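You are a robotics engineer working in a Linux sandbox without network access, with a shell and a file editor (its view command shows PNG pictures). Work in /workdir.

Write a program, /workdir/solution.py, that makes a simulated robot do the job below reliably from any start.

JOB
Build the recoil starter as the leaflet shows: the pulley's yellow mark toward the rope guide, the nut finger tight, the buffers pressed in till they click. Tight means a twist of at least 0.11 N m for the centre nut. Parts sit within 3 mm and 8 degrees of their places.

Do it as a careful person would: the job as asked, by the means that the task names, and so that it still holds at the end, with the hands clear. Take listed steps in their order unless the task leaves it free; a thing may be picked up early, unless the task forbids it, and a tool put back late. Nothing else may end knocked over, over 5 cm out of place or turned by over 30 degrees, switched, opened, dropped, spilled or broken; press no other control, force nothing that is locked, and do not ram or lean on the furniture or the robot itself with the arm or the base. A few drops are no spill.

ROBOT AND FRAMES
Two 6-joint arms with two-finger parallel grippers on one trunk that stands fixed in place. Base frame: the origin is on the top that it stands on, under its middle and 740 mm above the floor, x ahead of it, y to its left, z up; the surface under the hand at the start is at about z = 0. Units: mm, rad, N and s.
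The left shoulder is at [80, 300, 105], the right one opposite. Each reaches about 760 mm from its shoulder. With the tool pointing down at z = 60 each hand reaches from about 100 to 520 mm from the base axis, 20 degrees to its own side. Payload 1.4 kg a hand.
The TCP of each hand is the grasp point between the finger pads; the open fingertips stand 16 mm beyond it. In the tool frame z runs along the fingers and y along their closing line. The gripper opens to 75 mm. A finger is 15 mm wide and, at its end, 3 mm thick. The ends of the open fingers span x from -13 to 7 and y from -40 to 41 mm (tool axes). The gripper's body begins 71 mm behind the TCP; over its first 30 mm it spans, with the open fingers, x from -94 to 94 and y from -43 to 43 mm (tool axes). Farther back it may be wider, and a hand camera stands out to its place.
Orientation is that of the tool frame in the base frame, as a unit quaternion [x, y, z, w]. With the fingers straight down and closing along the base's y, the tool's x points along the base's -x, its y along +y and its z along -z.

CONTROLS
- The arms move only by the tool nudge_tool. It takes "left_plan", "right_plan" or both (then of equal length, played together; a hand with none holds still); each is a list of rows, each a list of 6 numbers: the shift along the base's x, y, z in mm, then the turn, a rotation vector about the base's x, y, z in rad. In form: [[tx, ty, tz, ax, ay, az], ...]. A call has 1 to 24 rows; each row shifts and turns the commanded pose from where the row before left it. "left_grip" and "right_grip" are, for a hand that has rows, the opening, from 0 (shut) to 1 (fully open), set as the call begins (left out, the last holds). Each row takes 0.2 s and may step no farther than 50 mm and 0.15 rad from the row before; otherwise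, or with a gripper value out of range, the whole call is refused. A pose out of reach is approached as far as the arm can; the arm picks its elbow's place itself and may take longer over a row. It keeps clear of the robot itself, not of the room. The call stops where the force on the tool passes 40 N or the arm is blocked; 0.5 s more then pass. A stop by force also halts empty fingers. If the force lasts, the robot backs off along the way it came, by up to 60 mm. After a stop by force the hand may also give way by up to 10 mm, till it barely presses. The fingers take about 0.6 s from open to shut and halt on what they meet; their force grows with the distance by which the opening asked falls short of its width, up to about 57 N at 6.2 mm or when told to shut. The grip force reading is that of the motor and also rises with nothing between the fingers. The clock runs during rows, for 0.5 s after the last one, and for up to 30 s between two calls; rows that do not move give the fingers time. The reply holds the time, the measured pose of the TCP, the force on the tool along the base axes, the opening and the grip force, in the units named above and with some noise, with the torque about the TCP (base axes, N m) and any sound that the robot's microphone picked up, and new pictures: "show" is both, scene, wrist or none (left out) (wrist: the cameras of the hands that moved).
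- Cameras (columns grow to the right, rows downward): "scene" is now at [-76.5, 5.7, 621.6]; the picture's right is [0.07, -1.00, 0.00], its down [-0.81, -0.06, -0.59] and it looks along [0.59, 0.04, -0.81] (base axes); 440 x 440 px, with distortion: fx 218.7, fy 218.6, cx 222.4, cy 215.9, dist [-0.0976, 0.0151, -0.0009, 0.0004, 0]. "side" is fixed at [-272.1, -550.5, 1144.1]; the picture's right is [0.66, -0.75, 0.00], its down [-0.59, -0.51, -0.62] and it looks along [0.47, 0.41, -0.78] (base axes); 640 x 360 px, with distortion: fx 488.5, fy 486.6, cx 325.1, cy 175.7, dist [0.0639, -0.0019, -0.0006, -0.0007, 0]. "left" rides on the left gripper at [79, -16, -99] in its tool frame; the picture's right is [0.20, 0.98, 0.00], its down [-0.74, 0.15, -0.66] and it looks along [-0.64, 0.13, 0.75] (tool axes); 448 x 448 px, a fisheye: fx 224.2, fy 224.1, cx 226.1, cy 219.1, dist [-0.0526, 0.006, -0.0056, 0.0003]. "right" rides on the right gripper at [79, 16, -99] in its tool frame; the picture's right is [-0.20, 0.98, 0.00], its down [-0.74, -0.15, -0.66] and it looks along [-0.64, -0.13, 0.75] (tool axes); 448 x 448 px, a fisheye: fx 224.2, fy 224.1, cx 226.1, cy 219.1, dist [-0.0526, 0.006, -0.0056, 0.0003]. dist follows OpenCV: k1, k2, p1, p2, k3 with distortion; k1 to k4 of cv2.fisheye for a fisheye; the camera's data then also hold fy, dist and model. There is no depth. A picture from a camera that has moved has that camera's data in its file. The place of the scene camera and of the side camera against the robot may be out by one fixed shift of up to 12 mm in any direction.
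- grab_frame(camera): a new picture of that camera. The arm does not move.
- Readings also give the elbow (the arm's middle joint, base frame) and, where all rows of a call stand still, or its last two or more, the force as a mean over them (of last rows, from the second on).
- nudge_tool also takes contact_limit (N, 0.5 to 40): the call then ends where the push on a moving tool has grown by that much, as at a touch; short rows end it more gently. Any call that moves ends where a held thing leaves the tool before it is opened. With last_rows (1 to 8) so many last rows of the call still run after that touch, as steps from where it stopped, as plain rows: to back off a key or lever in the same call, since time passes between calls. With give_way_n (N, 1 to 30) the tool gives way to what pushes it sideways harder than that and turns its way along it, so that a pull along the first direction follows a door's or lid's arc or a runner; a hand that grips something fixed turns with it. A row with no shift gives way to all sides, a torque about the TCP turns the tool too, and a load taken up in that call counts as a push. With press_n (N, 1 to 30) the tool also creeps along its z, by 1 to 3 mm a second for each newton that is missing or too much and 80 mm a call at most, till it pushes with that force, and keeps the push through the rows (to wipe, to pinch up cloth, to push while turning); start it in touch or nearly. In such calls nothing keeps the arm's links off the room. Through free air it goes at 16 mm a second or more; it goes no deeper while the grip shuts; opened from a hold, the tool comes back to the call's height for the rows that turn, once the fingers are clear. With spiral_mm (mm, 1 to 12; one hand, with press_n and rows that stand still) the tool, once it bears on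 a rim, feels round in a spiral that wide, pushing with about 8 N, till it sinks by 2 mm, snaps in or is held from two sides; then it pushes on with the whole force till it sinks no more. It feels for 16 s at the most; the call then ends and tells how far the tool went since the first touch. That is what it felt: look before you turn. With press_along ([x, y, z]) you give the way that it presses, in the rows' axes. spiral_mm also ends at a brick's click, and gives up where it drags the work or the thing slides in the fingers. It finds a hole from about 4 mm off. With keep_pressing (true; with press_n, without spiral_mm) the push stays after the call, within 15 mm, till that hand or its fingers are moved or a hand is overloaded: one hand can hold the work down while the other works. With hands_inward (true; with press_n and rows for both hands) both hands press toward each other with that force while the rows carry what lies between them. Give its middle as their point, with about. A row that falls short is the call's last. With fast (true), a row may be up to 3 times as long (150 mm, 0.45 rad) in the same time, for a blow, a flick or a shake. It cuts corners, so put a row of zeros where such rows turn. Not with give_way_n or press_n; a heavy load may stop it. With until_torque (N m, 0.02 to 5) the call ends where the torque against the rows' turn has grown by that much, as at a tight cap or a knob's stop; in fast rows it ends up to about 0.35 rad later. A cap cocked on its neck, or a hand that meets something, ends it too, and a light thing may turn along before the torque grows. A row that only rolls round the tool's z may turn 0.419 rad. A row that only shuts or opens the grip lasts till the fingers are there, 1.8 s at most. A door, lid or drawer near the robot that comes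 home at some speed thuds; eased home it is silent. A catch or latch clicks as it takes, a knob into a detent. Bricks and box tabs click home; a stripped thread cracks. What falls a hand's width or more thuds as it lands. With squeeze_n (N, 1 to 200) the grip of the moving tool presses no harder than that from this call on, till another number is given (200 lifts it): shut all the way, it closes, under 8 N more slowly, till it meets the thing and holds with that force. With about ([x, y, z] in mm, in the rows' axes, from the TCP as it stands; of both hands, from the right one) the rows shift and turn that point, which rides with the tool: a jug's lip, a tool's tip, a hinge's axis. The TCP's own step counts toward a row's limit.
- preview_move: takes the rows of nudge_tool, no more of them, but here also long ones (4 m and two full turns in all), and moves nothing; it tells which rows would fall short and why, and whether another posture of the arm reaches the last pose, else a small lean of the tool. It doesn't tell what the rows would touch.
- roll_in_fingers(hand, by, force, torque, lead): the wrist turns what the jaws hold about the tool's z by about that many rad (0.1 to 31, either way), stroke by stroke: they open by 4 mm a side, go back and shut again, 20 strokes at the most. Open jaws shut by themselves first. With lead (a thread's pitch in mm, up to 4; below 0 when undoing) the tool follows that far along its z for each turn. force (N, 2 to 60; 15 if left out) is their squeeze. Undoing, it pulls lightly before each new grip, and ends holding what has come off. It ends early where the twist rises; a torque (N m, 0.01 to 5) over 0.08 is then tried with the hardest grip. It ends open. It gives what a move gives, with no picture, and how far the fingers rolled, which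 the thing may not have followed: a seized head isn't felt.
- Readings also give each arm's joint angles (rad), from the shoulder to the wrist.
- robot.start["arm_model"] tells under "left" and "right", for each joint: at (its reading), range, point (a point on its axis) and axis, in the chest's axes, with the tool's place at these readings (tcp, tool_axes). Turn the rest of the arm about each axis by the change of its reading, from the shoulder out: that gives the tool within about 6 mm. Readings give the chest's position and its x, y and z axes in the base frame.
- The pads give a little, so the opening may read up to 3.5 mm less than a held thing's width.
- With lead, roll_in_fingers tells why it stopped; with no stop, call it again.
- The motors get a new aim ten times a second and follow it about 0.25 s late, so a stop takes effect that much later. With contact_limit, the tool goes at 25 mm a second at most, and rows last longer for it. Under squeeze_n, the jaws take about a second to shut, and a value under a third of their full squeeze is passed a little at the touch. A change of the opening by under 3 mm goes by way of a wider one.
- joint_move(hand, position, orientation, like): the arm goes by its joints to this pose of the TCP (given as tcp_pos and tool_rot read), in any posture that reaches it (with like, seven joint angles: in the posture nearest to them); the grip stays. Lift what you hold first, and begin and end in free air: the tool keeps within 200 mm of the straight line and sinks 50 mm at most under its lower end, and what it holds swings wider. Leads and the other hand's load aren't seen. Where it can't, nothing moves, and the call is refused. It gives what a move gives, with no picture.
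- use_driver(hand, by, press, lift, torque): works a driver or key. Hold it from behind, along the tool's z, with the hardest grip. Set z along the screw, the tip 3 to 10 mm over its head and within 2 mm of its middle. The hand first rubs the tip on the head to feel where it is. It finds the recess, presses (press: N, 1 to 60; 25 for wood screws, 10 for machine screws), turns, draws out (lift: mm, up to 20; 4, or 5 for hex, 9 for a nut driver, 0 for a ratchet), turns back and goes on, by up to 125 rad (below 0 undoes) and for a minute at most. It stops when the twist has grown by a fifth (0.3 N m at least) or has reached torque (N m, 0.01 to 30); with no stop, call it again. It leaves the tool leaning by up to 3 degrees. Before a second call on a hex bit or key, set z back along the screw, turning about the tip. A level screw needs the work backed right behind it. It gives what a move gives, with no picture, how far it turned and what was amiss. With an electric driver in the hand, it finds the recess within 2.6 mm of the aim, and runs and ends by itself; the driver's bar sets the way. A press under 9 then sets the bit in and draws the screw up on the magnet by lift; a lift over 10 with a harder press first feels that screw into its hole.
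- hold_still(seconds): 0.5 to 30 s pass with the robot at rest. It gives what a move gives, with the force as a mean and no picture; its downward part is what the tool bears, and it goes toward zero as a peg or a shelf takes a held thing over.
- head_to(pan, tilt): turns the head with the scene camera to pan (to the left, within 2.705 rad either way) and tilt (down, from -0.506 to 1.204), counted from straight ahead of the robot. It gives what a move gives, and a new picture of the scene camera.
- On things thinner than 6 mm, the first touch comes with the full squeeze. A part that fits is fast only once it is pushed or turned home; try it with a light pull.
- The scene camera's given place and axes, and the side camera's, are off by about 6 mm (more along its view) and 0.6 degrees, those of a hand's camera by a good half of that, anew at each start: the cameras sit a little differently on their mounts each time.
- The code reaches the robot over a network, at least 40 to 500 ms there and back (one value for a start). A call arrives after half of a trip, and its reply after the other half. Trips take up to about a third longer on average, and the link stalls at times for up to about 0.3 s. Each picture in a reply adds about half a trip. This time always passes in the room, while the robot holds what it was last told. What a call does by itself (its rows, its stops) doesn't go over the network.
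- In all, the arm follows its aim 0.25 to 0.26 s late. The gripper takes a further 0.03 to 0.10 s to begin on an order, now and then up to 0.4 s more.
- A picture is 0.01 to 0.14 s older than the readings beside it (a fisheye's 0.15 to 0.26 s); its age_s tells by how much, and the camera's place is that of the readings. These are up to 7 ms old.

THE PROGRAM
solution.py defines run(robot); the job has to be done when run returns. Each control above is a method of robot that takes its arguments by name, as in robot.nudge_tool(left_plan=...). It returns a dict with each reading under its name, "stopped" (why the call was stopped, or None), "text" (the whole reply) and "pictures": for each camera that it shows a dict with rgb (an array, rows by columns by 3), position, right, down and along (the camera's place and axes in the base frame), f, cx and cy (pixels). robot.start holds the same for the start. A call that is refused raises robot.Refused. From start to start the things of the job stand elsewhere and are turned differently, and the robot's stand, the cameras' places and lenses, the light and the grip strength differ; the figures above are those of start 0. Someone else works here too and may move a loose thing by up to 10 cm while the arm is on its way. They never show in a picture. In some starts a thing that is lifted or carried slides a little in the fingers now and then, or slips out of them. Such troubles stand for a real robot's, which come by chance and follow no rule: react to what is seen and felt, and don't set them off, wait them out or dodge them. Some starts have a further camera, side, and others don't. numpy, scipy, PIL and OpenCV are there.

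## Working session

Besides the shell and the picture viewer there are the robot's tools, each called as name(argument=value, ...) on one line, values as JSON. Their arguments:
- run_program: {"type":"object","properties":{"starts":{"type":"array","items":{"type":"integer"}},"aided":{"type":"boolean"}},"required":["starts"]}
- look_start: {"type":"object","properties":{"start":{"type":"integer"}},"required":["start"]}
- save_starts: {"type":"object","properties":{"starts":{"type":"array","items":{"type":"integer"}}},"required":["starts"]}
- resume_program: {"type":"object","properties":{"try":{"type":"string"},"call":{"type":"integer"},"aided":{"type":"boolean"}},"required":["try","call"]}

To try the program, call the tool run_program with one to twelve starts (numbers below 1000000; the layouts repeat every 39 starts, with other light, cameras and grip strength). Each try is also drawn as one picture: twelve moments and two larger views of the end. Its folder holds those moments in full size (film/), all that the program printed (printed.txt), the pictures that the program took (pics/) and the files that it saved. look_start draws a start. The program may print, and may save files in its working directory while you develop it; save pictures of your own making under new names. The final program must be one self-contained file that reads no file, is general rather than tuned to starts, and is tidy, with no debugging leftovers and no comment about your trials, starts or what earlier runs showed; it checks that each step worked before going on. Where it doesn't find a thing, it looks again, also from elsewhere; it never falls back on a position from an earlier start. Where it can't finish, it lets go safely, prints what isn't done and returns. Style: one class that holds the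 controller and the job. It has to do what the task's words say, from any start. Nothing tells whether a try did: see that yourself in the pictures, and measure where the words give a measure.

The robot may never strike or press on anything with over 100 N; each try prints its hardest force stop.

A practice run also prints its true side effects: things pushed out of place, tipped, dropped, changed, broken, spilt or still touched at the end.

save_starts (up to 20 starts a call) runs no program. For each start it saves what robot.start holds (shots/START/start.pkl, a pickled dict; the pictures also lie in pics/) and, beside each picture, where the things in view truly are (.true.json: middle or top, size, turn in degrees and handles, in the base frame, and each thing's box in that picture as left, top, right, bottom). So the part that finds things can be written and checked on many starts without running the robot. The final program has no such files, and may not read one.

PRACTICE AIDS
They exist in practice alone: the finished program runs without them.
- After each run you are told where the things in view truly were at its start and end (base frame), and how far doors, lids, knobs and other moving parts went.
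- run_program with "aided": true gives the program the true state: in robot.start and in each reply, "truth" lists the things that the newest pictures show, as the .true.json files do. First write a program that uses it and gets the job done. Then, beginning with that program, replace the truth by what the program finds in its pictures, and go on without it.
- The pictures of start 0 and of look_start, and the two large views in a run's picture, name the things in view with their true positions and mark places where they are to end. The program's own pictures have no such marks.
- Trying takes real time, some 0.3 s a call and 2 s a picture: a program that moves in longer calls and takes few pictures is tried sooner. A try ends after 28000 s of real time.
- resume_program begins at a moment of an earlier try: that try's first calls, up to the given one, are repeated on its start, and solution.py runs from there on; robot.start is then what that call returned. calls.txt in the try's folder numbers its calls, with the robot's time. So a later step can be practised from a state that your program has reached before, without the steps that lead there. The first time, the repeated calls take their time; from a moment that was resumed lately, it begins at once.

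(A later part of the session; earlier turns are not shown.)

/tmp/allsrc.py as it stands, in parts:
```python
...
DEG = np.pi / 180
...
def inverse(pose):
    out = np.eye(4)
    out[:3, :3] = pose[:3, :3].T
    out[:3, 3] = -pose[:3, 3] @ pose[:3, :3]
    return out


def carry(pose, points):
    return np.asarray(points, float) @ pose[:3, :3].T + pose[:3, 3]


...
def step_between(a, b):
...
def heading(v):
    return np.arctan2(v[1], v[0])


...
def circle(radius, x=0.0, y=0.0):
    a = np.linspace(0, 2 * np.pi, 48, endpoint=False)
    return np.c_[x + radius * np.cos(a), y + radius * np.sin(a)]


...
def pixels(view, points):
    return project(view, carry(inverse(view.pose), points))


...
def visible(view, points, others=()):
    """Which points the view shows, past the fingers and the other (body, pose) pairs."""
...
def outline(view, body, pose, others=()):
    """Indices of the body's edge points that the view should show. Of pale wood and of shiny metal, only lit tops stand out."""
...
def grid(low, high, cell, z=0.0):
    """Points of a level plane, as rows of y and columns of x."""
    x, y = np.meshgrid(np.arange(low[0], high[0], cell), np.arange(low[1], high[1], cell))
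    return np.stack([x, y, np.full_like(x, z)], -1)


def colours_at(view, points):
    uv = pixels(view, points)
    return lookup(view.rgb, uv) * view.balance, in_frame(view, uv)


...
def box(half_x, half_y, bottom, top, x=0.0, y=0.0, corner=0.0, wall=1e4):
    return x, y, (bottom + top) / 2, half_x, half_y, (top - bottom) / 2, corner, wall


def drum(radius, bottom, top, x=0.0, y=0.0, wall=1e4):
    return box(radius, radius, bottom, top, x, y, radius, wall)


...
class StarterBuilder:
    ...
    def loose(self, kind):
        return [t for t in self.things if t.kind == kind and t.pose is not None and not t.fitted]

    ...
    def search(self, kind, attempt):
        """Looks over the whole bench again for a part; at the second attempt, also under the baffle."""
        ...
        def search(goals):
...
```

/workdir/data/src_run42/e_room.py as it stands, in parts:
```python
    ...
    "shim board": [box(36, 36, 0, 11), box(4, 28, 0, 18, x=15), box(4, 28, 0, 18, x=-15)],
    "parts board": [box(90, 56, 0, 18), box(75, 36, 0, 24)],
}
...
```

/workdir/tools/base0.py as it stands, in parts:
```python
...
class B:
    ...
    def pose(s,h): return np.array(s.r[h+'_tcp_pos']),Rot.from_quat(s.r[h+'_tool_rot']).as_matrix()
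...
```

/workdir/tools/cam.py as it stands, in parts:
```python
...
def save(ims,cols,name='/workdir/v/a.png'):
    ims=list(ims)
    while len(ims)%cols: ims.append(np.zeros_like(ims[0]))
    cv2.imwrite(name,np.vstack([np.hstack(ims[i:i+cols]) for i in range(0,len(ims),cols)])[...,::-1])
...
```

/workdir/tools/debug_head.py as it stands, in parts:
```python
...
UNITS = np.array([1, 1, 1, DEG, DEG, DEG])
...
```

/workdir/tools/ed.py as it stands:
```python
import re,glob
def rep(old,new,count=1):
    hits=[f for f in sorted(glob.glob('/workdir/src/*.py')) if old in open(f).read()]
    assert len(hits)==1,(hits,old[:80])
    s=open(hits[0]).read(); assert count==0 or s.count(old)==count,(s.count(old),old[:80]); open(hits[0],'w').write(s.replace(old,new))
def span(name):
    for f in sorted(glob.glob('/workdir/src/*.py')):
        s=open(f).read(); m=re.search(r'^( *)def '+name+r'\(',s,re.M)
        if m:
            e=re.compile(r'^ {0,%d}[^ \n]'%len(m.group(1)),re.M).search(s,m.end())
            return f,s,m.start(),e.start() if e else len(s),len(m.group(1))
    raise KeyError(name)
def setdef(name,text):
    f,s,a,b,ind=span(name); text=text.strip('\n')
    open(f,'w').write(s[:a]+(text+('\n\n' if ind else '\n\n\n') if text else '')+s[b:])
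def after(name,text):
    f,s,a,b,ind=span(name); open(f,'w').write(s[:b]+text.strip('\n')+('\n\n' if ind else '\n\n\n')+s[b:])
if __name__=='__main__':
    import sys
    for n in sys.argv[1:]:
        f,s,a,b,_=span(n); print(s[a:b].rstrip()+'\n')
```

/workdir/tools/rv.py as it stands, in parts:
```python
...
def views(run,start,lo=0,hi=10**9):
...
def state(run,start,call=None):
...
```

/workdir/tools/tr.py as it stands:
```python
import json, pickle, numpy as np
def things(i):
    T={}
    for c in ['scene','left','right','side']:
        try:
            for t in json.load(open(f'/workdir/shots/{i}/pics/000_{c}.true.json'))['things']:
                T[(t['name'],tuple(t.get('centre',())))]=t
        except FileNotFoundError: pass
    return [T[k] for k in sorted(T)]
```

```bash
cd /workdir && cat > /tmp/pb.py <<'E'
from rv import *
b=state(42,69,420)
pb=b.loose('parts board')[0].pose
print(step_between(b.housing,pb)/UNITS, pb[:3,3], heading(pb[:,0])/DEG)
V=views(42,69,400,700)
V=sorted(V,key=lambda v:np.linalg.norm(v.pose[:3,3]-pb[:3,3]))
ims=[]
for v in V[:24:4]:
    P=carry(pb,grid((-100,-66),(100,66),0.4,18.0))
    im=np.clip(colours_at(v,P)[0],0,255)
    im=np.uint8(im*255 if im.max()<2 else im)
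    print(v.call, carry(inverse(pb),v.pose[:3,3]), im.shape, carry(inverse(pb),P[0,0]),carry(inverse(pb),P[0,-1]))
    ims.append(im)
Image.fromarray(np.vstack([np.hstack(ims[:3]),np.hstack(ims[3:])])).save('v/a.png')
E
./py /tmp/pb.py
```

```text
[ -64.09 -224.87   -0.01    0.01   -0.03    0.1 ] [ 274.66 -182.95   -0.01] -89.61235670497071
655 [-66.02  -8.66 142.93] (330, 500, 3) [-100.  -66.   18.] [ 99.6 -66.   18. ]
689 [ 24.29 -44.21 167.2 ] (330, 500, 3) [-100.  -66.   18.] [ 99.6 -66.   18. ]
536 [-44.13 -56.88 171.89] (330, 500, 3) [-100.  -66.   18.] [ 99.6 -66.   18. ]
459 [ 64.91 -22.37 176.26] (330, 500, 3) [-100.  -66.   18.] [ 99.6 -66.   18. ]
531 [ 92.96 -21.76 168.45] (330, 500, 3) [-100.  -66.   18.] [ 99.6 -66.   18. ]
640 [ 91.2  -46.46 168.34] (330, 500, 3) [-100.  -66.   18.] [ 99.6 -66.   18. ]
```

View /workdir/v/a.png

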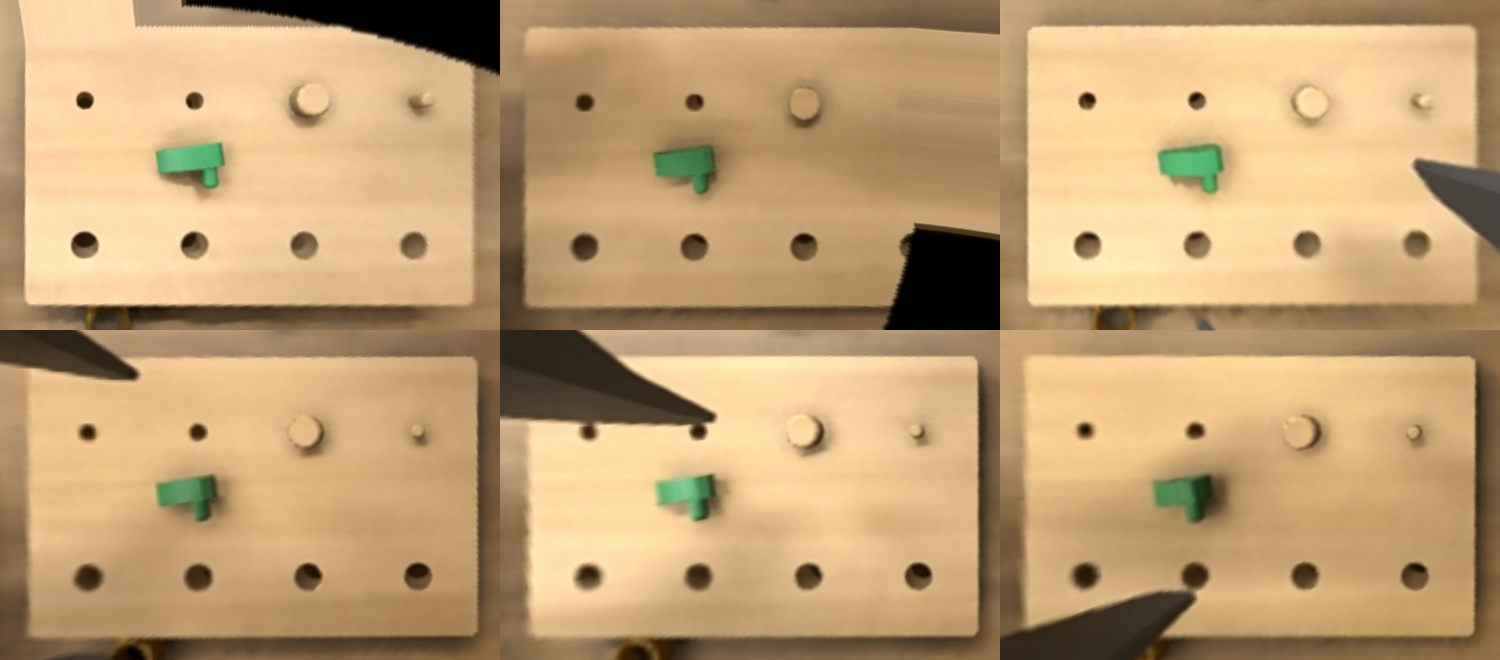

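```bash
cd /workdir && cat > /tmp/e.py <<'E'
from ed import *
rep('''"parts board": [box(90, 56, 0, 18), box(75, 36, 0, 24)],''','''"parts board": [box(90, 56, 0, 18)] + [drum(radius, 0, 24, x * side, -26 * side)
                                           for radius, x in ((6.5, 22), (2.5, 66)) for side in (-1, 1)],''')
E
./py /tmp/e.py; W=170 ./lg 42 55 320 | grep 'located\|plan \|gripped\|TROUBLE\|insert\|push\|misfit\|vetoed' | head -40
```

```text
[c322] plan pawl 10.10 [('r',0,'b',0,[0,0,10],20),('r',44,'l',0,[0,0,64],20),('r',44,'l',21,[42,-29,-17],36.5),('r',2,'s',21,[2,-41,92],36.5)]
[c331] gripped 8.00 39.50 [ 0.38 -0.6 -0.55 -0.16 0.1 0.01]
[c354] located pawl 0.58 [268.6 -71.42 22.78] tilt 89.74 [([251,-72,22],-59,90),([606,-379,4],-94,90)]
[c354] misfit pawl [-85.95 -5.23 -35.44 102.5 -5.03 -85.84]
[c357] plan pawl 6.40 [('r',0,'b',21,[42,-28,-16],36.5),('r',2,'s',21,[1,-41,91],36.5)]
[c365] gripped 23.50 32.20 [-0.15 0.14 -0.16 -0.32 -0.16 0.04]
[c381] insert pawl 0.00 0.00 0.64
[c393] located pawl 0.72 [354.76 -76.68 57.31] tilt 0.13 [([337,-78,58],143,0),([606,-379,4],-94,90)]
[c393] misfit pawl [ 1.13 0.21 -0.47 0.12 -0.06 5.13]
[c396] plan pawl 3.60 [('r',0,'b',18,[6,-10,-58],36.5),('r',1,'s',18,[5,-11,-63],36.5)]
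[c404] gripped 23.90 32.70 [-0.2 -0.22 0.07 0.09 -0.04 0.06]
[c418] located pawl 0.71 [354.25 -75.51 57.95] tilt 0.45 [([337,-77,58],138,0),([606,-379,4],-94,90)]
[c418] misfit pawl [ 0.31 1.09 0.2 0.39 -0.21 1.96]
[c426] located pawl 0.68 [ 629.46 -377.08 4.15] tilt 89.65 [([337,-77,58],138,0),([606,-379,4],-94,90)]
[c426] misfit pawl [ 245.45 -286.56 -54. -31.01 -85.13 25.11]
[c426] plan pawl inf []
[c428] push pawl right [-65. 0. 0.] [ 24.44 -26.63 -75.25]
[c443] located pawl 0.51 [ 588.45 -370.74 6.67] tilt 89.66 [([337,-77,58],138,0),([566,-372,4],-128,90)]
[c443] misfit pawl [ 201.3 -278.74 -51.49 -53.4 -72.03 -1.03]
[c443] plan pawl inf []
[c445] push pawl right [-60.05 -24.87 0. ] [ 24.78 -1.34 -54.83]
[c461] located pawl 0.52 [ 553.06 -374.4 2.82] tilt 90.32 [([337,-77,58],138,0),([531,-377,4],174,90)]
[c461] misfit pawl [ 163.93 -277.09 -55.33 -84.1 -40.56 -43.94]
[c461] plan pawl inf []
[c463] push pawl right [-45.96 -45.96 0. ] [ 13.92 -14.51 44.69]
[c478] located pawl 0.64 [ 517.87 -409.53 4.59] tilt 89.97 [([337,-77,58],138,0),([499,-410,4],136,90)]
[c478] misfit pawl [ 130.7 -308.46 -53.53 -98.86 -9.15 -74.31]
[c478] plan pawl inf []
[c480] push pawl right [-45.96 -45.96 0. ] [ 12.56 -8.26 -32.82]
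[c495] located pawl 0.56 [ 480.72 -448.66 5.24] tilt 90.30 [([337,-77,58],138,0),([462,-449,4],141,90)]
[c495] misfit pawl [ 93.21 -347.93 -52.79 -97.8 -12.17 -70.17]
[c495] plan pawl inf []
[c513] located pawl 0.56 [ 481.6 -448.65 4.07] tilt 89.55 [([337,-77,58],138,0),([462,-449,4],141,90)]
[c513] misfit pawl [ 94.13 -347.91 -53.67 -96.86 -9.44 -68.76]
[c513] plan pawl inf []
[c513] plan pawl inf []
[c515] push pawl right [-13.39 -32.34 0. ] [14.92 -1.53 -5.74]
[c530] located pawl 0.47 [ 470.41 -467.95 4.72] tilt 87.19 [([337,-77,58],138,0),([451,-468,4],149,90)]
[c530] misfit pawl [ 82.39 -367.88 -52.93 -92.18 -15.01 -63.32]
[c530] plan pawl inf []
```

```bash
cd /workdir && W=170 ./lg 42 70 810 | grep 'located\|plan \|gripped\|TROUBLE\|insert\|push\|misfit\|vetoed' | head -14; cat tools/why.py; cat tools/feas.py
```

```text
[c813] located nut 0.32 [ 17.38 -331.45 9.2 ] tilt 71.16 [([350,-262,8],166,24)]
[c813] misfit nut [-268.06 -373.95 -77.73 -0.64 71.16 -0.44]
[c813] plan nut inf []
[c815] vetoed right [ 123.49 -337.46 17.88] [-41.6 8.3 -76.61] the arm would meet the robot
[c816] vetoed right [ 113.99 -377.97 17.88] [-40.73 12.44 -81.42] the arm would meet the robot
[c817] vetoed right [ -83.82 -296.03 17.88] [-35.78 -24.21 97.01] the arm would meet the robot
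[c817] plan nut inf []
[c817] TROUBLE there is no way to take the nut
[c827] located nut 0.35 [ 16.77 -329.28 9.38] tilt 66.77 [([350,-262,8],166,24)]
[c827] misfit nut [-268.51 -371.86 -77.99 -1.28 66.76 0.15]
[c827] plan nut inf []
[c827] plan nut inf []
[c827] TROUBLE there is no way to take the nut
[c837] located nut 0.35 [ 17.23 -328.56 8.95] tilt 66.71 [([350,-262,8],166,24)]
from rv import *
def names(b,t):
    n=[]
    th=[('bench',BULK['bench']),('pole',BULK['pole']),('Lbase',BULK['arm base']),('Rbase',BULK['arm base'])]+[('clutter',c[0]) for c in b.clutter]+[('housing',BULK['housing']),('surr',BULK['surroundings'])]+[('leaf',BULK['leaflet'])]*len(b.leaflet)+[(x.kind,BULK[x.kind]) for x in b.things if x.pose is not None and x is not t]
    return ['%s%d'%(k,j) for k,bl in th for j in range(len(bl))]
def why(b,t):
    N=names(b,t); room=b.room(None,[t]); print(t.kind,middle_of(t.kind,t.pose).round(),'y',t.pose[:3,1],'z',t.pose[:3,2],'low %.1f'%carry(t.pose,BODY[t.kind].corners)[:,2].min())
    for h in HANDS:
        out=[]
        for j,g in enumerate(GRASPS[t.kind]):
            T=t.pose@symmetries(t.kind)@g.pose; T=T[T[:,2,2]<-0.6]
            if not len(T): continue
            s=strain(h,T,25,b.error[h],0.02); T=T[np.isfinite(s)]
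            if not len(T): continue
            c=max((min((clearances(room,hand_balls(round(g.width+5)),shift(z=u)@x) for u in(1.5,8,18)),key=min) for x in T),key=min)
            out.append('%d:%.1f/%.1f@%s'%(j,s.min(),c.min(),N[c.argmin()]))
        print('  ',h,*sorted(out,key=lambda o:-float(o.split("/")[1].split("@")[0]))[:6])
"""./py tools/feas.py [starts]: plans the whole job on true layouts, with a fake robot; MOVE=n: n randomly moved things"""
from rv import *
from tr import things
from fake import Fake
import dev
def layout(i):
    R=Fake(i); R.r['text']=''; b=StarterBuilder(R); b.reply=R.r
    for h in HANDS: b.park(h,0); b.park(h)
    p=red_patches(make_view(R.start['pictures']['scene']))[0]
    T=things(i); b.housing=shift(290 if p[0]<305 else 340,p[1])@turn(-90*DEG*Z); b.leaflet=b.leaflet[1:4]
    for t in T:
        if 'leaflet' in t['name'] and i!=16: b.leaflet=[inverse(b.housing)@shift(*t['centre'][:2])@turn(t['yaw']*DEG*Z)@shift(0,-292)@LEAFLET]
    if i==16: b.housing=pickle.load(open('/workdir/runs/040_start16/survey.pkl','rb'))['state']['housing']
    b.hands=list(HANDS)
    for t in T:
        k=NAME.get(t['name'])
        if not k: continue
        x=next((x for x in b.things if x.kind==k and x.pose is None),None)
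        if x is None: continue
        ti,y=t['tilt'],t['yaw']*DEG
        if ti<45: pose=turn(y*Z)
        elif ti>135: pose=turn(y*Z)@UPSIDE_DOWN
        elif k=='pawl': pose=PAWL_ON_BACK; pose=turn((y+np.pi-heading(pose[:,1]))*Z)@pose
        elif k=='nut': pose=KIND[k].rests[1]; pose=turn((y-heading(pose[:,1]))*Z)@pose
        else: pose=turn(y*Z)@ON_SIDE
        pose=pose.copy(); pose[:3,3]=0; pose[:3,3]=np.array(t['centre'])-middle_of(k,pose); x.pose=pose; x.score=.8; x.fresh=True
    return b
def rig(b):
    b.story=''; b.take_stock=lambda *a:None; b.views_of=lambda *a:[]
    def grip(t,way):
        b.travel(way.hand,shift(z=HOVER)@t.pose@way.grasp,way.gaps[0])
        b.held=SimpleNamespace(part=t,hand=way.hand,pose=inverse(way.grasp),gap=0,width=way.width); b.reply[way.hand+'_finger_gap']=way.width
    def put(way):
        t=b.held.part
        try: b.travel(way.hand,shift(z=KIND[t.kind].entry+16 if way.role=='seat' else HOVER)@way.target@way.grasp)
        finally: b.held=None
        t.pose=way.rest; t.fitted=way.role=='seat'; b.story+=way.hand[0] if t.kind==b.now else '(%s)'%t.kind
    push=b.push
    def pushed(t,g):
        push(t,g); b.story+='P' if g>0 else 'Q'; m=shift(*middle_of(t.kind,t.pose)); t.pose=m@turn(np.random.normal(0,.5)*Z)@inverse(m)@t.pose
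    b.grip=grip; b.insert=b.set_down=put; b.push=pushed
def one(b,t):
    b.story=''; b.now=k=t.kind; at=middle_of(k,t.pose)[:2].round().astype(int).tolist(); bad=0
    for n in range(10):
        try: b.advance(t)
        except Trouble as e:
            b.story+='!'; bad+=1; b.held=None
            if bad>2: return [f'**{k}{at}:{b.story}:{e}**']
        if t.fitted: return [f'{k}{at}:{b.story}']*(n>(k=='pawl'))
    return [f'**{k}{at}:{b.story}:loop**']
def play(i,kinds=None,move=None):
    b=layout(i); rig(b); out=[]
    for k in SEATS:
        for t in b.loose(k):
            if not kinds or k in kinds:
                if move is not None:
                    for _ in range(200):
                        a=move.uniform(0,7); m=shift(*middle_of(k,t.pose)); p=m@shift(*carry(turn(a*Z),move.uniform(30,100)*X))@turn(move.normal(0,.4)*Z)@inverse(m)@t.pose
                        p=shift(z=-carry(p,BODY[k].corners)[:,2].min())@p
                        if distances(b.room(None,[t]),middle_of(k,p)[None])[1:].min()>BODY[k].radius+3: t.pose=p; break
                out+=one(b,t)
            if not t.fitted: t.pose=None; t.pose=b.seats(t)[0]; t.fitted=True
    return out+[b.robot.previews]
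if __name__=='__main__':
    dev._LOG[0]=open('v/log.txt','w'); K=os.environ.get('K'); M=os.environ.get('MOVE')
    for i in map(int,sys.argv[1:]) if sys.argv[1:] else range(39):
        t=time.time(); DEBUG('START',i)
        if M: r=np.random.default_rng(i); o=play(i%39,[r.choice(list(SEATS)+['pawl','pawl'])],r)
        else: o=play(i,K and K.split(','))
        print(i,'%.0fs'%(time.time()-t),*o,flush=True)
```

```bash
cd /workdir && grep -n 'cand nut' runs/042_start70/log.txt | cut -c1-100 | head -40; grep -n 'cand nut' runs/040_start31/log.txt | cut -c1-100 | head -12;  ./sm 40 31 27; ls runs | grep -E 'start(30|31|27|69|66|70)$'
```

```text
75:[c136 p30 t216]    cand nut [ 337.09 -257.66    2.31] 0.35
76:[c136 p30 t216]    cand nut [-32.23  43.18   0.  ] 0.18
77:[c136 p30 t216]    cand nut [132.17 220.8    0.  ] 0.30
78:[c136 p30 t216]    cand nut [ 82.22 242.92   0.  ] 0.18
79:[c136 p30 t216]    cand nut [  16.91 -336.94    0.  ] 0.38
519:[c813 p105 t1353]    cand nut [  18.7 -334.2    0. ] 0.21
520:[c813 p105 t1353]    cand nut [  16.91 -336.94    0.  ] 0.20
521:[c813 p105 t1353]    cand nut [  62.81 -383.04    0.  ] 0.15
522:[c813 p105 t1353]    cand nut [  17.08 -260.94    0.  ] 0.19
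523:[c813 p105 t1353]    cand nut [  59.19 -213.03    0.  ] 0.18
536:[c827 p107 t1392]    cand nut [  17.38 -331.45    0.  ] 0.21
537:[c827 p107 t1392]    cand nut [  16.91 -336.94    0.  ] 0.21
538:[c827 p107 t1392]    cand nut [  52.8  -385.02    0.  ] 0.12
539:[c827 p107 t1392]    cand nut [  80.86 -361.08    0.  ] 0.09
540:[c827 p107 t1392]    cand nut [  17.08 -260.94    0.  ] 0.20
550:[c837 p109 t1416]    cand nut [  16.77 -329.28    0.  ] 0.17
551:[c837 p109 t1416]    cand nut [  16.91 -336.94    0.  ] 0.21
552:[c837 p109 t1416]    cand nut [  17.08 -260.94    0.  ] 0.19
553:[c837 p109 t1416]    cand nut [  69.2  -209.05    0.  ] 0.16
554:[c837 p109 t1416]    cand nut [  52.81 -383.02    0.  ] 0.13
563:[c847 p111 t1437]    cand nut [  17.23 -328.56    0.  ] 0.22
564:[c847 p111 t1437]    cand nut [  16.91 -336.94    0.  ] 0.20
565:[c847 p111 t1437]    cand nut [  17.08 -260.94    0.  ] 0.20
566:[c847 p111 t1437]    cand nut [  67.19 -211.05    0.  ] 0.28
567:[c847 p111 t1437]    cand nut [  80.85 -363.08    0.  ] 0.09
576:[c857 p113 t1459]    cand nut [  17.02 -328.44    0.  ] 0.17
577:[c857 p113 t1459]    cand nut [  16.91 -336.94    0.  ] 0.16
578:[c857 p113 t1459]    cand nut [  17.08 -260.94    0.  ] 0.19
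579:[c857 p113 t1459]    cand nut [  69.19 -211.05    0.  ] 0.27
580:[c857 p113 t1459]    cand nut [  82.86 -361.09    0.  ] 0.06
76:[c140 p32 t210]    cand nut [ 430.65 -431.82    0.  ] 0.37
77:[c140 p32 t210]    cand nut [  22.04 -344.66    0.  ] 0.13
78:[c140 p32 t210]    cand nut [ 17.83 261.33   0.  ] 0.25
79:[c140 p32 t210]    cand nut [462.08 -61.6    0.  ] 0.13
80:[c140 p32 t210]    cand nut [ 429.43 -255.83    2.51] 0.19
493:[c795 p105 t1146]    cand nut [ 440.99 -191.75    2.52] 0.23
494:[c795 p105 t1146]    cand nut [ 274.95 -474.91    0.  ] 0.28
495:[c795 p105 t1146]    cand nut [ 312.95 -474.64    0.  ] 0.31
496:[c795 p105 t1146]    cand nut [ 425.46 -259.86    2.78] 0.23
497:[c795 p105 t1146]    cand nut [ 335.25 -230.48    2.22] 0.20
500:[c804 p107 t1158]    cand nut [ 347.38 -248.4     2.36] 0.44
501:[c804 p107 t1158]    cand nut [ 351.09 -206.37    0.  ] 0.20
27: cas@142:s dis@200:s pul@252:s paw@303:ls.ls pul@474:s baf@727:b bus@765:s. ret@829:s nut@878:XX!XX!Xs<917 nut gone>XX!XX! END c947 p148 left=9  cpu 178.03
31: cas@149:sssssssbs dis@287:s pul@338:s paw@387:ls... pul@490:s paw@519:lss pul@607:s bus@660:Xbs ret@743:s<871 no nut is to be found> nut@948:s..XX!XX!Xs<1121 hand's way>XX! END c1141 p170 left=9  cpu 206.52
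009_start27
009_start31
012_start31
034_start27
034_start31
040_start27
040_start31
042_start66
042_start69
042_start70
```

```bash
cd /workdir && cat src/d_vision.py
```

```text
# ---------------------------------------------------------------- seeing

WOOD = np.array([168.0, 136.0, 97.0])
EDGE_BIAS = 0.25  # pixels by which blur and glare may swell a whole outline
CONTRAST = np.float32([[1 / 3, 1 / 3, 1 / 3], [0.9, -0.9, 0], [0.45, 0.45, -0.9]])
TINT_CONTRAST = np.float32([[0.07, 0.07, 0.07], [0.81, -1, 0], [0.4, 0.575, -1.5]])  # nearly blind to shadows on wood


def ramp(value, low, high):
    return np.clip((value - low) / (high - low), 0, 1)


def likeness(rgb, kind):
    """How well colours fit a material, from 0 to 1."""
    r, g, b = np.moveaxis(np.log(rgb + 8), -1, 0)
    warm, yellow = r - g, g - b
    if kind == "red":
        return ramp(warm - np.maximum(0.6 * yellow, 0), 0.2, 0.42)
    if kind == "green":
        return ramp(-warm, 0.1, 0.35) * ramp(yellow, 0.15, 0.33)
    if kind == "blue":
        return ramp(-yellow, 0.15, 0.36) * ramp(-warm, 0.05, 0.2)
    if kind == "brass":
        return ramp(yellow, 0.56, 0.85) * ramp(warm, 0.0, 0.12) * ramp(yellow - warm, 0.1, 0.3)
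    if kind == "yellow":
        return ramp(yellow - 1.5 * abs(warm), 0.2, 0.45) * ramp(g, 4.2, 4.6)
    if kind == "wood":
        return ramp(warm, 0.08, 0.16) * ramp(warm, 0.55, 0.4) * ramp(yellow, 0.17, 0.27) * ramp(yellow, 0.8, 0.6)
    neutral = ramp(abs(r - b), 0.47, 0.27) * ramp(abs(warm), 0.35, 0.2)
    if kind == "pale":
        return ramp(g, 4.92, 5.17) * ramp(yellow, 0.1, 0.2)
    if kind == "grey":
        return np.maximum(neutral, ramp(np.maximum(r, b), 3.8, 3.4))
    if kind == "black":
        return np.maximum(neutral, ramp(np.maximum(r, b), 3.8, 3.4)) * ramp(g, 4.9, 4.55)
    if kind == "white":
        return neutral * ramp(g, 4.4, 4.85)
    return neutral * ramp(g, 3.9, 4.4)


def project(view, points):
    """Pixels of points given in the camera's frame."""
    x, y, z = np.moveaxis(points, -1, 0)
    k = view.dist
    if view.fisheye:
        r = np.hypot(x, y) + 1e-9
        angle = np.arctan2(r, z)
        a2 = np.minimum(angle ** 2, 2.0)
        scale = angle * (1 + a2 * (k[0] + a2 * (k[1] + a2 * (k[2] + a2 * k[3])))) / r
    else:
        z = np.maximum(z, 1e-3)
        r2 = np.minimum((x * x + y * y) / z ** 2, 3.0)
        scale = (1 + r2 * (k[0] + r2 * k[1])) / z
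    return np.stack([x * scale, y * scale], -1) * view.focal + view.centre


def pixels(view, points):
    return project(view, carry(inverse(view.pose), points))


def sight(view, uv):
    """Directions in the world of pixels of a hand's camera."""
    xy = (np.asarray(uv, float) - view.centre) / view.focal
    bent = angle = np.linalg.norm(xy, axis=-1, keepdims=True)
    for _ in range(8):
        angle = bent / np.polyval(np.r_[view.dist[::-1], 1], angle ** 2)
    return np.concatenate([unit(xy) * np.sin(angle), np.cos(angle)], -1) @ view.pose[:3, :3].T


def in_frame(view, uv, margin=5):
    size = np.array(view.rgb.shape[1::-1])
    ok = ((uv > margin) & (uv < size - 1 - margin)).all(-1)
    if view.fisheye:
        off = (uv - view.centre) / view.focal
        on_gripper = (off[..., 1] > 0.36) & (abs(off[..., 0]) < 0.75)
        ok &= (np.linalg.norm(off, axis=-1) < 1.045 - margin / view.focal[0]) & ~on_gripper
    return ok


def lookup(image, uv):
    uv = np.float32(uv)
    out = cv2.remap(image, uv if uv.ndim == 3 else uv[None], None, cv2.INTER_LINEAR, borderMode=cv2.BORDER_REPLICATE)
    return out if uv.ndim == 3 else out[0]


def make_view(picture):
    pose = shift(*picture["position"])
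    pose[:3, :3] = Rotation.from_matrix(np.array([picture[k] for k in ("right", "down", "along")]).T).as_matrix()
    return SimpleNamespace(rgb=np.ascontiguousarray(picture["rgb"], np.uint8), pose=pose, blockers=[], balance=np.ones(3, np.float32),
                           focal=np.array([picture["f"], picture.get("fy", picture["f"])]),
                           centre=np.array([picture["cx"], picture["cy"]]),
                           dist=np.array(picture.get("dist", np.zeros(5)), float),
                           fisheye=picture.get("model") == "fisheye")


def visible(view, points, others=()):
    """Which points the view shows, past the fingers and the other (body, pose) pairs."""
    seen = in_frame(view, pixels(view, points))
    for body, pose in itertools.chain(view.blockers, others):
        back = inverse(pose)
        seen[seen] = ~hidden(body, carry(back, points[seen]), carry(back, view.pose[:3, 3]), 2.5)
    return seen


def outline(view, body, pose, others=()):
    """Indices of the body's edge points that the view should show. Of pale wood and of shiny metal, only lit tops stand out."""
    own_eye = carry(inverse(pose), view.pose[:3, 3])
    point, _, first, second, _ = np.moveaxis(body.edges, 1, 0)
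    ray = unit(own_eye - point)
    a, b = (ray * first).sum(1), (ray * second).sum(1)
    against = second[:, 2] > 0.9 if body.colour == "pale" else a * b < 0
    if body.shiny:
        against = (a > 0.1) & (first @ pose[2, :3] > np.maximum(0.35, (b > 0.1) * (second @ pose[2, :3])))
    index = np.flatnonzero(np.where(body.painted, a > 0.3, against))
    index = index[visible(view, carry(pose, point[index]), others)]
    lifted = point[index] + unit(first + second)[index] * 1.8 * body.cell
    return index[~hidden(body, lifted, own_eye, body.cell)]


def drawn(view, edges, pose):
    """For edge points: pixel, outward normal in the picture, and pixels along it per mm in the world."""
    world = carry(pose, edges[:, 0])
    uv = pixels(view, world + np.vstack([np.zeros(3), 0.1 * np.eye(3)])[:, None])
    slope = (uv[1:] - uv[0]) * 10
    tangent = np.einsum("knj,nk->nj", slope, edges[:, 1] @ pose[:3, :3].T)
    normal = unit(tangent[:, ::-1] * [1, -1])
    gain = np.einsum("knj,nj->nk", slope, normal)
    sign = np.where((gain * (edges[:, 4] @ pose[:3, :3].T)).sum(1) < 0, -1, 1)[:, None]
    return uv[0], normal * sign, gain * sign


def edge_offsets(view, uv, normal, reach, kind):
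    """How far along each normal the picture's likeliest edge lies, and how clear it is (0 to 1)."""
    at = np.arange(-np.ceil(2 * reach) - 4, np.ceil(2 * reach) + 4.1) / 2
    line = uv[:, None] + normal[:, None] * at[:, None]
    rgb = sum(lookup(view.rgb, line + normal[:, None, ::-1] * [side, -side]) / np.float32(3) for side in (-0.8, 0, 0.8))
    rgb *= view.balance
    colour, like = rgb @ (TINT_CONTRAST if kind in ("brass", "blue", "green") else CONTRAST).T, likeness(rgb, kind)
    change = np.linalg.norm(colour[:, 4:-1] - colour[:, 1:-4], axis=2)
    before, here, after = change[:, :-2], change[:, 1:-1], change[:, 2:]
    at = at[3:-4] + 0.25
    strength = here / (rgb[:, 3:-4].mean(2) + 30)
    inner, outer = (ndimage.maximum_filter1d(like, 4, origin=1) if kind == "brass" else like)[:, :-7], like[:, 7:]
    clear = strength ** 2 / (strength ** 2 + 0.07 ** 2) * (0.3 + 0.7 * inner) * (1 - 0.55 * outer)
    merit = ((here >= before) & (here > after)) * clear * strength ** 0.4 * np.exp(-1.2 * (at / reach) ** 2)
    best = np.arange(len(uv)), merit.argmax(1)
    bend = np.minimum(before[best] - 2 * here[best] + after[best], -1e-6)
    offset = at[best[1]] + 0.5 * np.clip((before[best] - after[best]) / (2 * bend), -0.5, 0.5)
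    return offset, clear[best] * (merit[best] > 0)


def spread(*sigma):
    """An information matrix from six standard deviations (three in mm, three in degrees)."""
    return np.diag(1 / (np.array(sigma, float) * [1, 1, 1, DEG, DEG, DEG]) ** 2)


def fit(body, pose, views, prior, reach=(6, 4, 3, 2, 1.5), others=(), anchor=None):
    """Moves the body till its edges lie on those of the pictures.

    Gives its pose, the information on it, the share of its visible edge that was found (score), and a merit
    by which poses that show more or less of their edge can be compared.
    """
    anchor = pose if anchor is None else anchor
    looseness = spread(0.4, 0.4, 0.4, 0.15, 0.15, 0.15)
    for limit in reach:
        information, pull, found, count = np.zeros((6, 6)), np.zeros(6), 0.0, 0
        for view in views:
            edges = body.edges[outline(view, body, pose, others)]
            if len(edges) < 4:
                continue
            uv, normal, gain = drawn(view, edges, pose)
            offset, clear = edge_offsets(view, uv, normal, limit, body.colour)
            rows = np.c_[gain, np.cross(edges[:, 0] @ pose[:3, :3].T, gain)]
            left = offset
            for _ in range(3):
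                weight = clear / (1 + (left / (0.35 * limit)) ** 2) ** 2 / (0.5 + 0.1 * limit) ** 2
                swell = weight / (weight.sum() + 1 / EDGE_BIAS ** 2)
                plain = (rows - swell @ rows).T * weight
                h, g = plain @ rows, plain @ offset
                left = offset - rows @ np.linalg.solve(h + prior, g + prior @ step_between(pose, anchor))
            share = looseness @ np.linalg.inv(h + looseness) if len(views) > 1 else np.eye(6)
            information, pull = information + share @ h, pull + share @ g
            found, count = found + (clear * np.exp(-(left / 0.9) ** 2)).sum(), count + len(edges)
        pose = stepped(pose, np.linalg.solve(information + prior, pull + prior @ step_between(pose, anchor)))
    return SimpleNamespace(pose=pose, information=information, count=count,
                           score=found / (count + 4), merit=found / (count + 4) ** 0.4)


def grid(low, high, cell, z=0.0):
    """Points of a level plane, as rows of y and columns of x."""
    x, y = np.meshgrid(np.arange(low[0], high[0], cell), np.arange(low[1], high[1], cell))
    return np.stack([x, y, np.full_like(x, z)], -1)


def colours_at(view, points):
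    uv = pixels(view, points)
    return lookup(view.rgb, uv) * view.balance, in_frame(view, uv)


def balanced(view):
    """Scales the view's colours so that the bench's wood looks the same in all pictures."""
    rgb, seen = colours_at(view, grid(view.pose[:2, 3] - 260, view.pose[:2, 3] + 260, 8.0))
    rgb = rgb[seen]
    for _ in range(2):
        wood = rgb[likeness(rgb * view.balance, "wood") > 0.05]
        if len(wood) > 60:
            view.balance = np.float32(WOOD / np.median(wood, axis=0))
    return view


def patches(mask):
    """The connected parts of a mask, each as a pair of index arrays, largest first."""
    labels, _ = ndimage.label(mask)
    found = [tuple(index + side.start for index, side in zip(np.nonzero(labels[window] == k + 1), window))
             for k, window in enumerate(ndimage.find_objects(labels))]
    return sorted(found, key=lambda patch: -len(patch[0]))


def red_patches(view):
    """Middles of the red patches on the bench that are about as large as the housing."""
    points = grid((60, -600), (680, 600), 4.0, FLOOR)
    rgb, seen = colours_at(view, points)
    mask = ndimage.binary_closing((likeness(rgb, "red") > 0.5) & seen, iterations=2)
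    return [points[patch].mean(0) for patch in patches(mask) if 400 < len(patch[0]) < 2500]


def housing_in(view, point):
    """Fits the housing to the red patch near the point, turned by any number of quarter turns."""
    points, aimed = grid(point - 190, point + 190, 2.0, 38), SimpleNamespace(**vars(view))
    wrist = 1.4 * view.pose[:3, 3] - 0.4 * point
    for first in (True, False):
        rgb, seen = colours_at(aimed, points)
        red = patches(ndimage.binary_closing((likeness(rgb, "red") > 0.5) & seen, iterations=3))
        if not red:
            return None
        middle, _, angle = cv2.minAreaRect(np.float32(points[red[0]][:, :2]))
        if first:
            swing = np.cross(unit([*middle, 38] - wrist), unit([*point[:2], 38] - wrist))
            aimed.pose = shift(*wrist) @ turn(swing) @ shift(*-wrist) @ view.pose
    starts = [view.pose @ inverse(aimed.pose) @ shift(*middle, z) @ turn((angle + more) * DEG * Z)
              for more in (-10, 0, 10) for z in (-15, 0, 15)]
    return max((fit(HOUSING, pose, [view], spread(20, 20, 20, 4, 4, 15), (18, 14, 11, 9, 7, 5, 4, 3, 2, 1.5))
                for pose in starts), key=lambda f: f.merit)


def housing_near(view, pose, others=()):
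    """Fits the housing where it is expected; if that doesn't do, wherever the view shows it."""
    found = fit(HOUSING, pose, [view], spread(3, 3, 3, 1, 1, 1), (7, 5, 3, 2, 1.5), others)
    anywhere = found.score < 0.36 and found.count > 200 and housing_in(view, carry(pose, FLOOR * Z))
    if not anywhere:
        return found
    start = min((anywhere.pose @ quarter for quarter in QUARTERS), key=lambda turned: extent(turned, pose))
    return max(found, fit(HOUSING, start, [view], spread(5, 5, 5, 2, 2, 2), (3, 2, 1.5), others), key=lambda f: f.merit)


def notch_evidence(view, pose):
    """How well the view agrees with the housing's notch, vents and yellow mark lying as in this pose."""
    mark = carry(pose, np.linspace([0, -58, FLOOR], [0, -45, FLOOR], 8))
    return (likeness(colours_at(view, mark)[0], "yellow").mean()
            + fit(HOUSING, pose, [view], spread(1, 1, 1, 0.3, 0.3, 0.3), (2, 1.5)).score)


def sighting(view, found):
    """The joints' readings, where the camera saw the housing, and the covariance of that."""
    return view.q, inverse(view.pose) @ found.pose, np.linalg.inv(found.information + spread(50, 50, 50, 20, 20, 20))
```

```bash
cd /workdir && cat > tools/at.py <<'E'
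# ./py tools/at.py RUN START lo hi x y z [kind]: crops round a world point in the nearest views
from rv import *
def crop(v,p,half_mm=30,n=250,draw=None):
    c=pixels(v,np.array(p,float)); half=half_mm*v.focal[0]/np.linalg.norm(v.pose[:3,3]-p); k=n/2/half
    im=cv2.warpAffine(v.rgb,np.array([[k,0,n/2-k*c[0]],[0,k,n/2-k*c[1]]]),(n,n),flags=cv2.INTER_CUBIC)
    im=np.ascontiguousarray((255*(im/255.)**0.75).astype(np.uint8)); cv2.putText(im,str(getattr(v,'call','')),(3,14),0,0.5,(255,255,0))
    for body,pose in draw or []:
        for u in (pixels(v,carry(pose,body.edges[outline(v,body,pose)][:,0]))-c)*k+n/2: cv2.circle(im,tuple(np.int32(u).tolist()),1,(255,0,255),-1)
    return im
def sheet(ims,w=5,name='v/a.png'):
    ims=list(ims); w=min(w,len(ims))
    while len(ims)%w: ims.append(0*ims[0])
    Image.fromarray(np.vstack([np.hstack(ims[i:i+w]) for i in range(0,len(ims),w)])).save(name)
def nearest(V,p,n=5):
    p=np.array(p,float); return sorted([v for v in V if visible(v,p[None])[0]],key=lambda v:np.linalg.norm(v.pose[:3,3]-p))[:n]
if __name__=='__main__':
    r,s,lo,hi=map(int,sys.argv[1:5]); P=np.array(sys.argv[5:],float).reshape(-1,3); V=views(r,s,lo,hi)
    sheet([crop(v,p,float(os.environ.get('H',30))) for p in P for v in nearest(V,p)])
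E
./py tools/at.py 42 70 0 830 17 -331 9 337 -257 8
```

```text
(no output)
```

View /workdir/v/a.png

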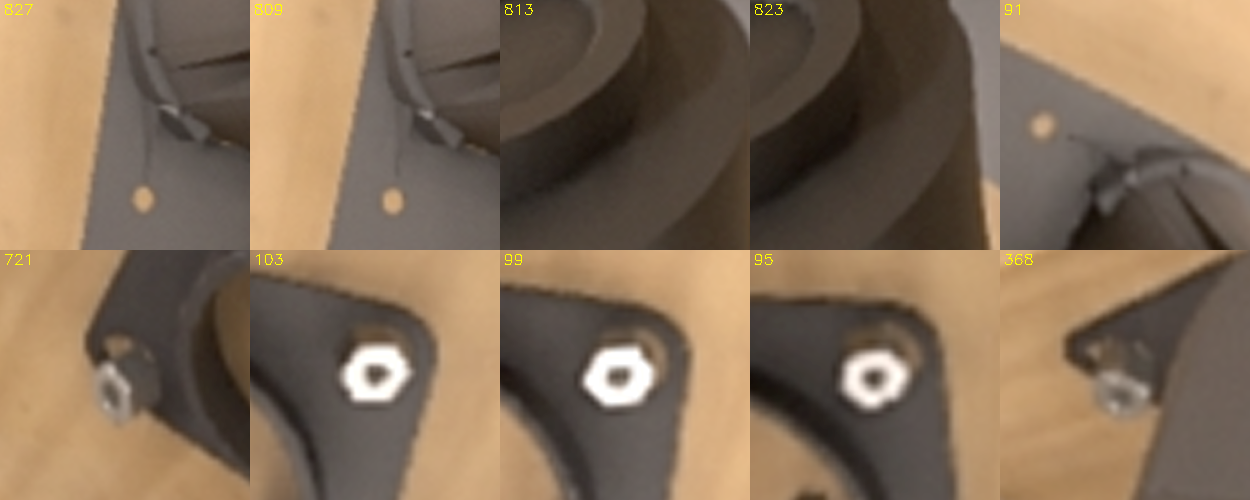

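```bash
cd /workdir && cat > tools/ls.py <<'E'
import re,glob,sys,numpy as np,collections
T=collections.defaultdict(list);F=collections.defaultdict(list)
for r in sys.argv[1:]:
  for f in glob.glob('/workdir/runs/%03d_start*/log.txt'%int(r)):
    for l in open(f):
        m=re.search(r'c(\d+).*located (\w+) ([\d.]+) \[(.*?)\] tilt \S+ (.*)',l)
        if m:
            p=np.array(m[4].split(),float); tr=eval(m[5]); d=min([np.linalg.norm(p[:2]-t[0][:2]) for t in tr] or [0])
            (T if d<45 else F)[m[2]].append((float(m[3]),f.split('/')[3][1:].replace('_start',':')+':'+m[1]))
for k in T: print(k,len(T[k]),np.percentile([s for s,_ in T[k]],[0,3,10,25,50]).round(2),'false',sorted(F[k])[::-1][:12])
E
./py tools/ls.py 40 41 42
```

```text
cassette 75 [0.31 0.36 0.39 0.44 0.59] false []
nut 71 [0.22 0.23 0.37 0.46 0.49] false [(0.5, '40:12:1256'), (0.47, '40:31:1017'), (0.47, '40:13:733'), (0.47, '40:13:692'), (0.46, '40:27:898'), (0.46, '40:13:702'), (0.46, '40:0:724'), (0.45, '40:13:712'), (0.44, '40:0:734'), (0.43, '40:27:942'), (0.43, '40:13:723'), (0.42, '40:0:769')]
disc 71 [0.63 0.64 0.66 0.7  0.76] false []
pulley 73 [0.42 0.47 0.54 0.58 0.61] false []
pawl 368 [0.45 0.52 0.56 0.61 0.66] false []
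bush 73 [0.28 0.29 0.34 0.38 0.46] false []
retainer 54 [0.51 0.53 0.55 0.57 0.62] false []
baffle 44 [0.53 0.54 0.56 0.57 0.62] false []
buffer 180 [0.34 0.45 0.57 0.64 0.71] false []
guide 42 [0.36 0.46 0.51 0.54 0.58] false []
```

```bash
cd /workdir && W=170 ./lg 42 10 880 | grep 'located\|plan \|gripped\|TROUBLE\|insert\|push\|misfit\|vetoed\|in hand\|hover' | head -50
```

```text
[c882] plan guide 3.50 [('l',0,'b',3,[12,0,-1],27),('l',1,'s',3,[9,-8,-43],27)]
[c886] hover 0.48 141 [-0.55 -1.37 -0.08 -0.01 -0.01 -0.02]
[c890] gripped 14.50 32.70 [-0.62 0.27 -0.34 -0.13 0.05 0.34]
[c896] in hand 0.44 110 [-1.15 0.16 -0.52 -0.37 0.26 0.88] gap 14.50
[c901] insert guide 0.00 0.00 16.40
[c907] insert guide 1.30 0.00 16.43
[c910] in hand 0.47 110 [-0.27 -0.1 -0.08 -0.26 -0.13 0.38] gap 14.50
[c915] insert guide -0.65 1.13 16.25
[c921] insert guide -0.65 -1.13 16.10
[c924] in hand 0.48 111 [-0.08 0.14 0.02 0.23 -0.2 -0.67] gap 14.50
[c931] insert guide 0.65 1.13 16.52
[c937] insert guide -1.30 0.00 16.46
[c940] in hand 0.46 109 [-0.22 -0.03 -0.03 -0.2 0.19 0.19] gap 14.50
[c947] insert guide 0.65 -1.13 16.83
[c953] insert guide 2.60 0.00 16.64
[c956] in hand 0.46 110 [ 0.14 0.03 0.08 -0.39 -0.19 0.63] gap 14.50
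[c963] insert guide -1.30 2.25 16.49
[c969] insert guide -1.30 -2.25 16.14
[c972] in hand 0.45 111 [ 0.19 0.03 0.12 0.26 -0.15 -0.81] gap 14.50
[c978] insert guide 1.30 2.25 16.33
[c985] insert guide -2.60 0.00 16.48
[c988] in hand 0.47 109 [-0.44 0.04 -0.18 -0.23 0.43 0.31] gap 14.50
[c994] insert guide 1.30 -2.25 16.69
[c995] TROUBLE the guide does not go into its place
[c1013] located guide 0.57 [423.93 251.18 9.7 ] tilt 0.47 [([434,247,9],-7,0)]
[c1013] misfit guide [207.57 108.98 -33.3 -0.25 -0.45 82.89]
[c1016] plan guide 5.80 [('l',0,'b',2,[0,0,1],27),('l',1,'s',2,[0,0,-37],27)]
[c1020] hover 0.42 142 [ 0.03 0.73 -0.04 -0.01 -0.01 -0.16]
[c1024] gripped 14.10 27.40 [ 1.42 -0.23 -0.09 0.01 0.46 0.38]
[c1029] in hand 0.47 112 [-0.54 0.07 -0.16 -0.64 0.49 0.51] gap 14.10
[c1037] insert guide 0.00 0.00 -1.31
[c1050] located guide 0.58 [217.1 142.95 42.81] tilt 0.40 [([226,140,43],-89,0)]
[c1050] misfit guide [ 0.68 0.79 -0.19 0.38 -0.12 0.7 ]
[c1061] located baffle 0.61 [ 388.49 -115.81 6.43] tilt 0.25 [([398,-117,8],-82,0)]
[c1061] misfit baffle [ 108.07 -258.28 -53.07 0.22 -0.12 7.76]
[c1064] plan baffle 3.30 [('r',0,'b',1,[0,0,59],16.1),('r',1,'s',1,[0,0,114],16.1)]
[c1068] hover 0.55 366 [-0.62 -0.41 -0.71 -0.07 0.26 -0.02]
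[c1072] gripped 3.80 31.00 [ 1.3 0.85 1.35 -0.61 -0.26 -0.42]
[c1077] in hand 0.15 322 [-1.33 0.2 0.02 0.1 -0.62 0.32] gap 3.80
[c1084] insert baffle 0.00 0.00 1.12
[c1100] located baffle 0.59 [276.79 143.89 62.29] tilt 0.18 [([286,141,63],5,0)]
[c1100] misfit baffle [-3.62 1.38 2.79 -0.09 -0.15 4.64]
[c1103] plan baffle 3.40 [('l',0,'b',25,[0,0,57],16.1),('l',1,'s',25,[0,0,52],16.1)]
[c1108] hover 0.55 375 [ 0.21 0.58 0.17 0.02 -0.18 0.2 ]
[c1112] gripped 4.10 31.40 [ 1.7 1.14 0.7 -0.18 0.05 0.21]
[c1117] in hand 0.52 356 [-4.84 0.33 -1.07 0.18 0.03 -5.45] gap 4.10
[c1130] insert baffle 0.00 0.00 0.21
[c1143] located baffle 0.57 [279.84 141.78 58.94] tilt 0.20 [([290,139,60],0,0)]
[c1143] misfit baffle [-0.57 -0.71 -0.56 0.01 -0.2 0.29]
[c1151] located buffer 0.76 [445.98 149.13 9.91] tilt 2.68 [([62,-118,11],-158,0),([396,251,11],162,0),([455,144,11],124,0),([270,39,11],-135,0)]
```

```bash
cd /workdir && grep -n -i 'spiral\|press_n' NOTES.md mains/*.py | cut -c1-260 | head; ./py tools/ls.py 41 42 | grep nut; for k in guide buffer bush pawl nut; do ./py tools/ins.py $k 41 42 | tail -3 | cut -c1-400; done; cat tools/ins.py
```

```text
nut 61 [0.3  0.36 0.42 0.47 0.51] false [(0.35, '42:70:857'), (0.35, '42:70:847'), (0.35, '42:70:837'), (0.35, '42:70:827'), (0.32, '42:70:813')]
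42/63@902 r seat1 g2 [0,0,38] h.40 17.0 16.9 h.39 -1.0(-0.7,1.1)
42/66@1238 l seat1 g2 [0,0,-42] h.44 -2.3(0.0,0.0)
42/73@861 r seat1 g2 [0,0,32] h.43 -2.1(0.0,0.0)
42/73@1082 l seat2 g6 [4,-35,96] h.32 11.5 11.3 h.40 11.4 10.8 h.53 10.6 10.0 h.42 9.7 10.3 h.42 10.8 2.1(-1.3,-2.2)
42/73@1227 r seat1 g2 [0,0,-65] h.73 -2.1(0.0,0.0)
42/73@1279 r seat1 g2 [0,0,-74] h.86 -1.6(0.0,0.0)
42/66@882 r seat1 g1 [3,12,-104] h.64 0.9(0.0,0.0)
42/70@672 l seat1 g2 [0,0,-23] h.55 -1.5(0.0,0.0)
42/73@622 r seat1 g2 [0,0,70] h.43 1.6(0.0,0.0)
42/70@466 l seat1 g30 [51,-31,-23] h.52 8.1 7.9 h.44 7.7 -0.3(-0.7,-1.1)
42/73@381 l seat2 g29 [52,-13,-10] h.50 -0.2(0.0,0.0)
42/73@515 r seat1 g29 [-3,53,94] h.51 6.4 6.0 h.47 -1.1(-0.7,1.1)
42/63@736 r seat4 g2 [0,0,-109] h.00 -1.6(0.0,0.0)
42/66@1003 l seat1 g8 [10,-53,102] h.00 -0.8(0.0,0.0)
42/73@724 l seat1 g1 [5,-11,114] h.00 -2.4(0.0,0.0)
"""insertion statistics: ./py tools/ins.py kind RUN..."""
import sys,glob,re
kind=sys.argv[1]
for r in sys.argv[2:]:
    for f in sorted(glob.glob('/workdir/runs/%03d_start*/log.txt'%int(r))):
        out=[]
        for l in open(f):
            m=re.search(r"\[c(\d+).*plan (\w+) [\d.]+ \[\(.*?\), \('(\w)', (\d+), '(\w)', (\d+), (\[.*?\])",l)
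            if m:
                if len(out)>2: print(*out)
                out=['%s/%s@%s %s seat%s g%s %s'%(r,re.search(r'start(\d+)',f).group(1),m.group(1),m.group(3),m.group(4),m.group(6),m.group(7).replace(' ',''))] if m.group(2)==kind and m.group(5)=='s' else []
            m=re.search(r'in hand ([\d.]+)',l)
            if m and out: out.append('h'+m.group(1)[1:])
            m=re.search(r'insert \w+ (\S+) (\S+) (\S+)',l)
            if m and out: out.append('%.1f'%float(m.group(3))+('(%.1f,%.1f)'%(float(m.group(1)),float(m.group(2))) if float(m.group(3))<2.5 else ''))
        if len(out)>2: print(*out)
```

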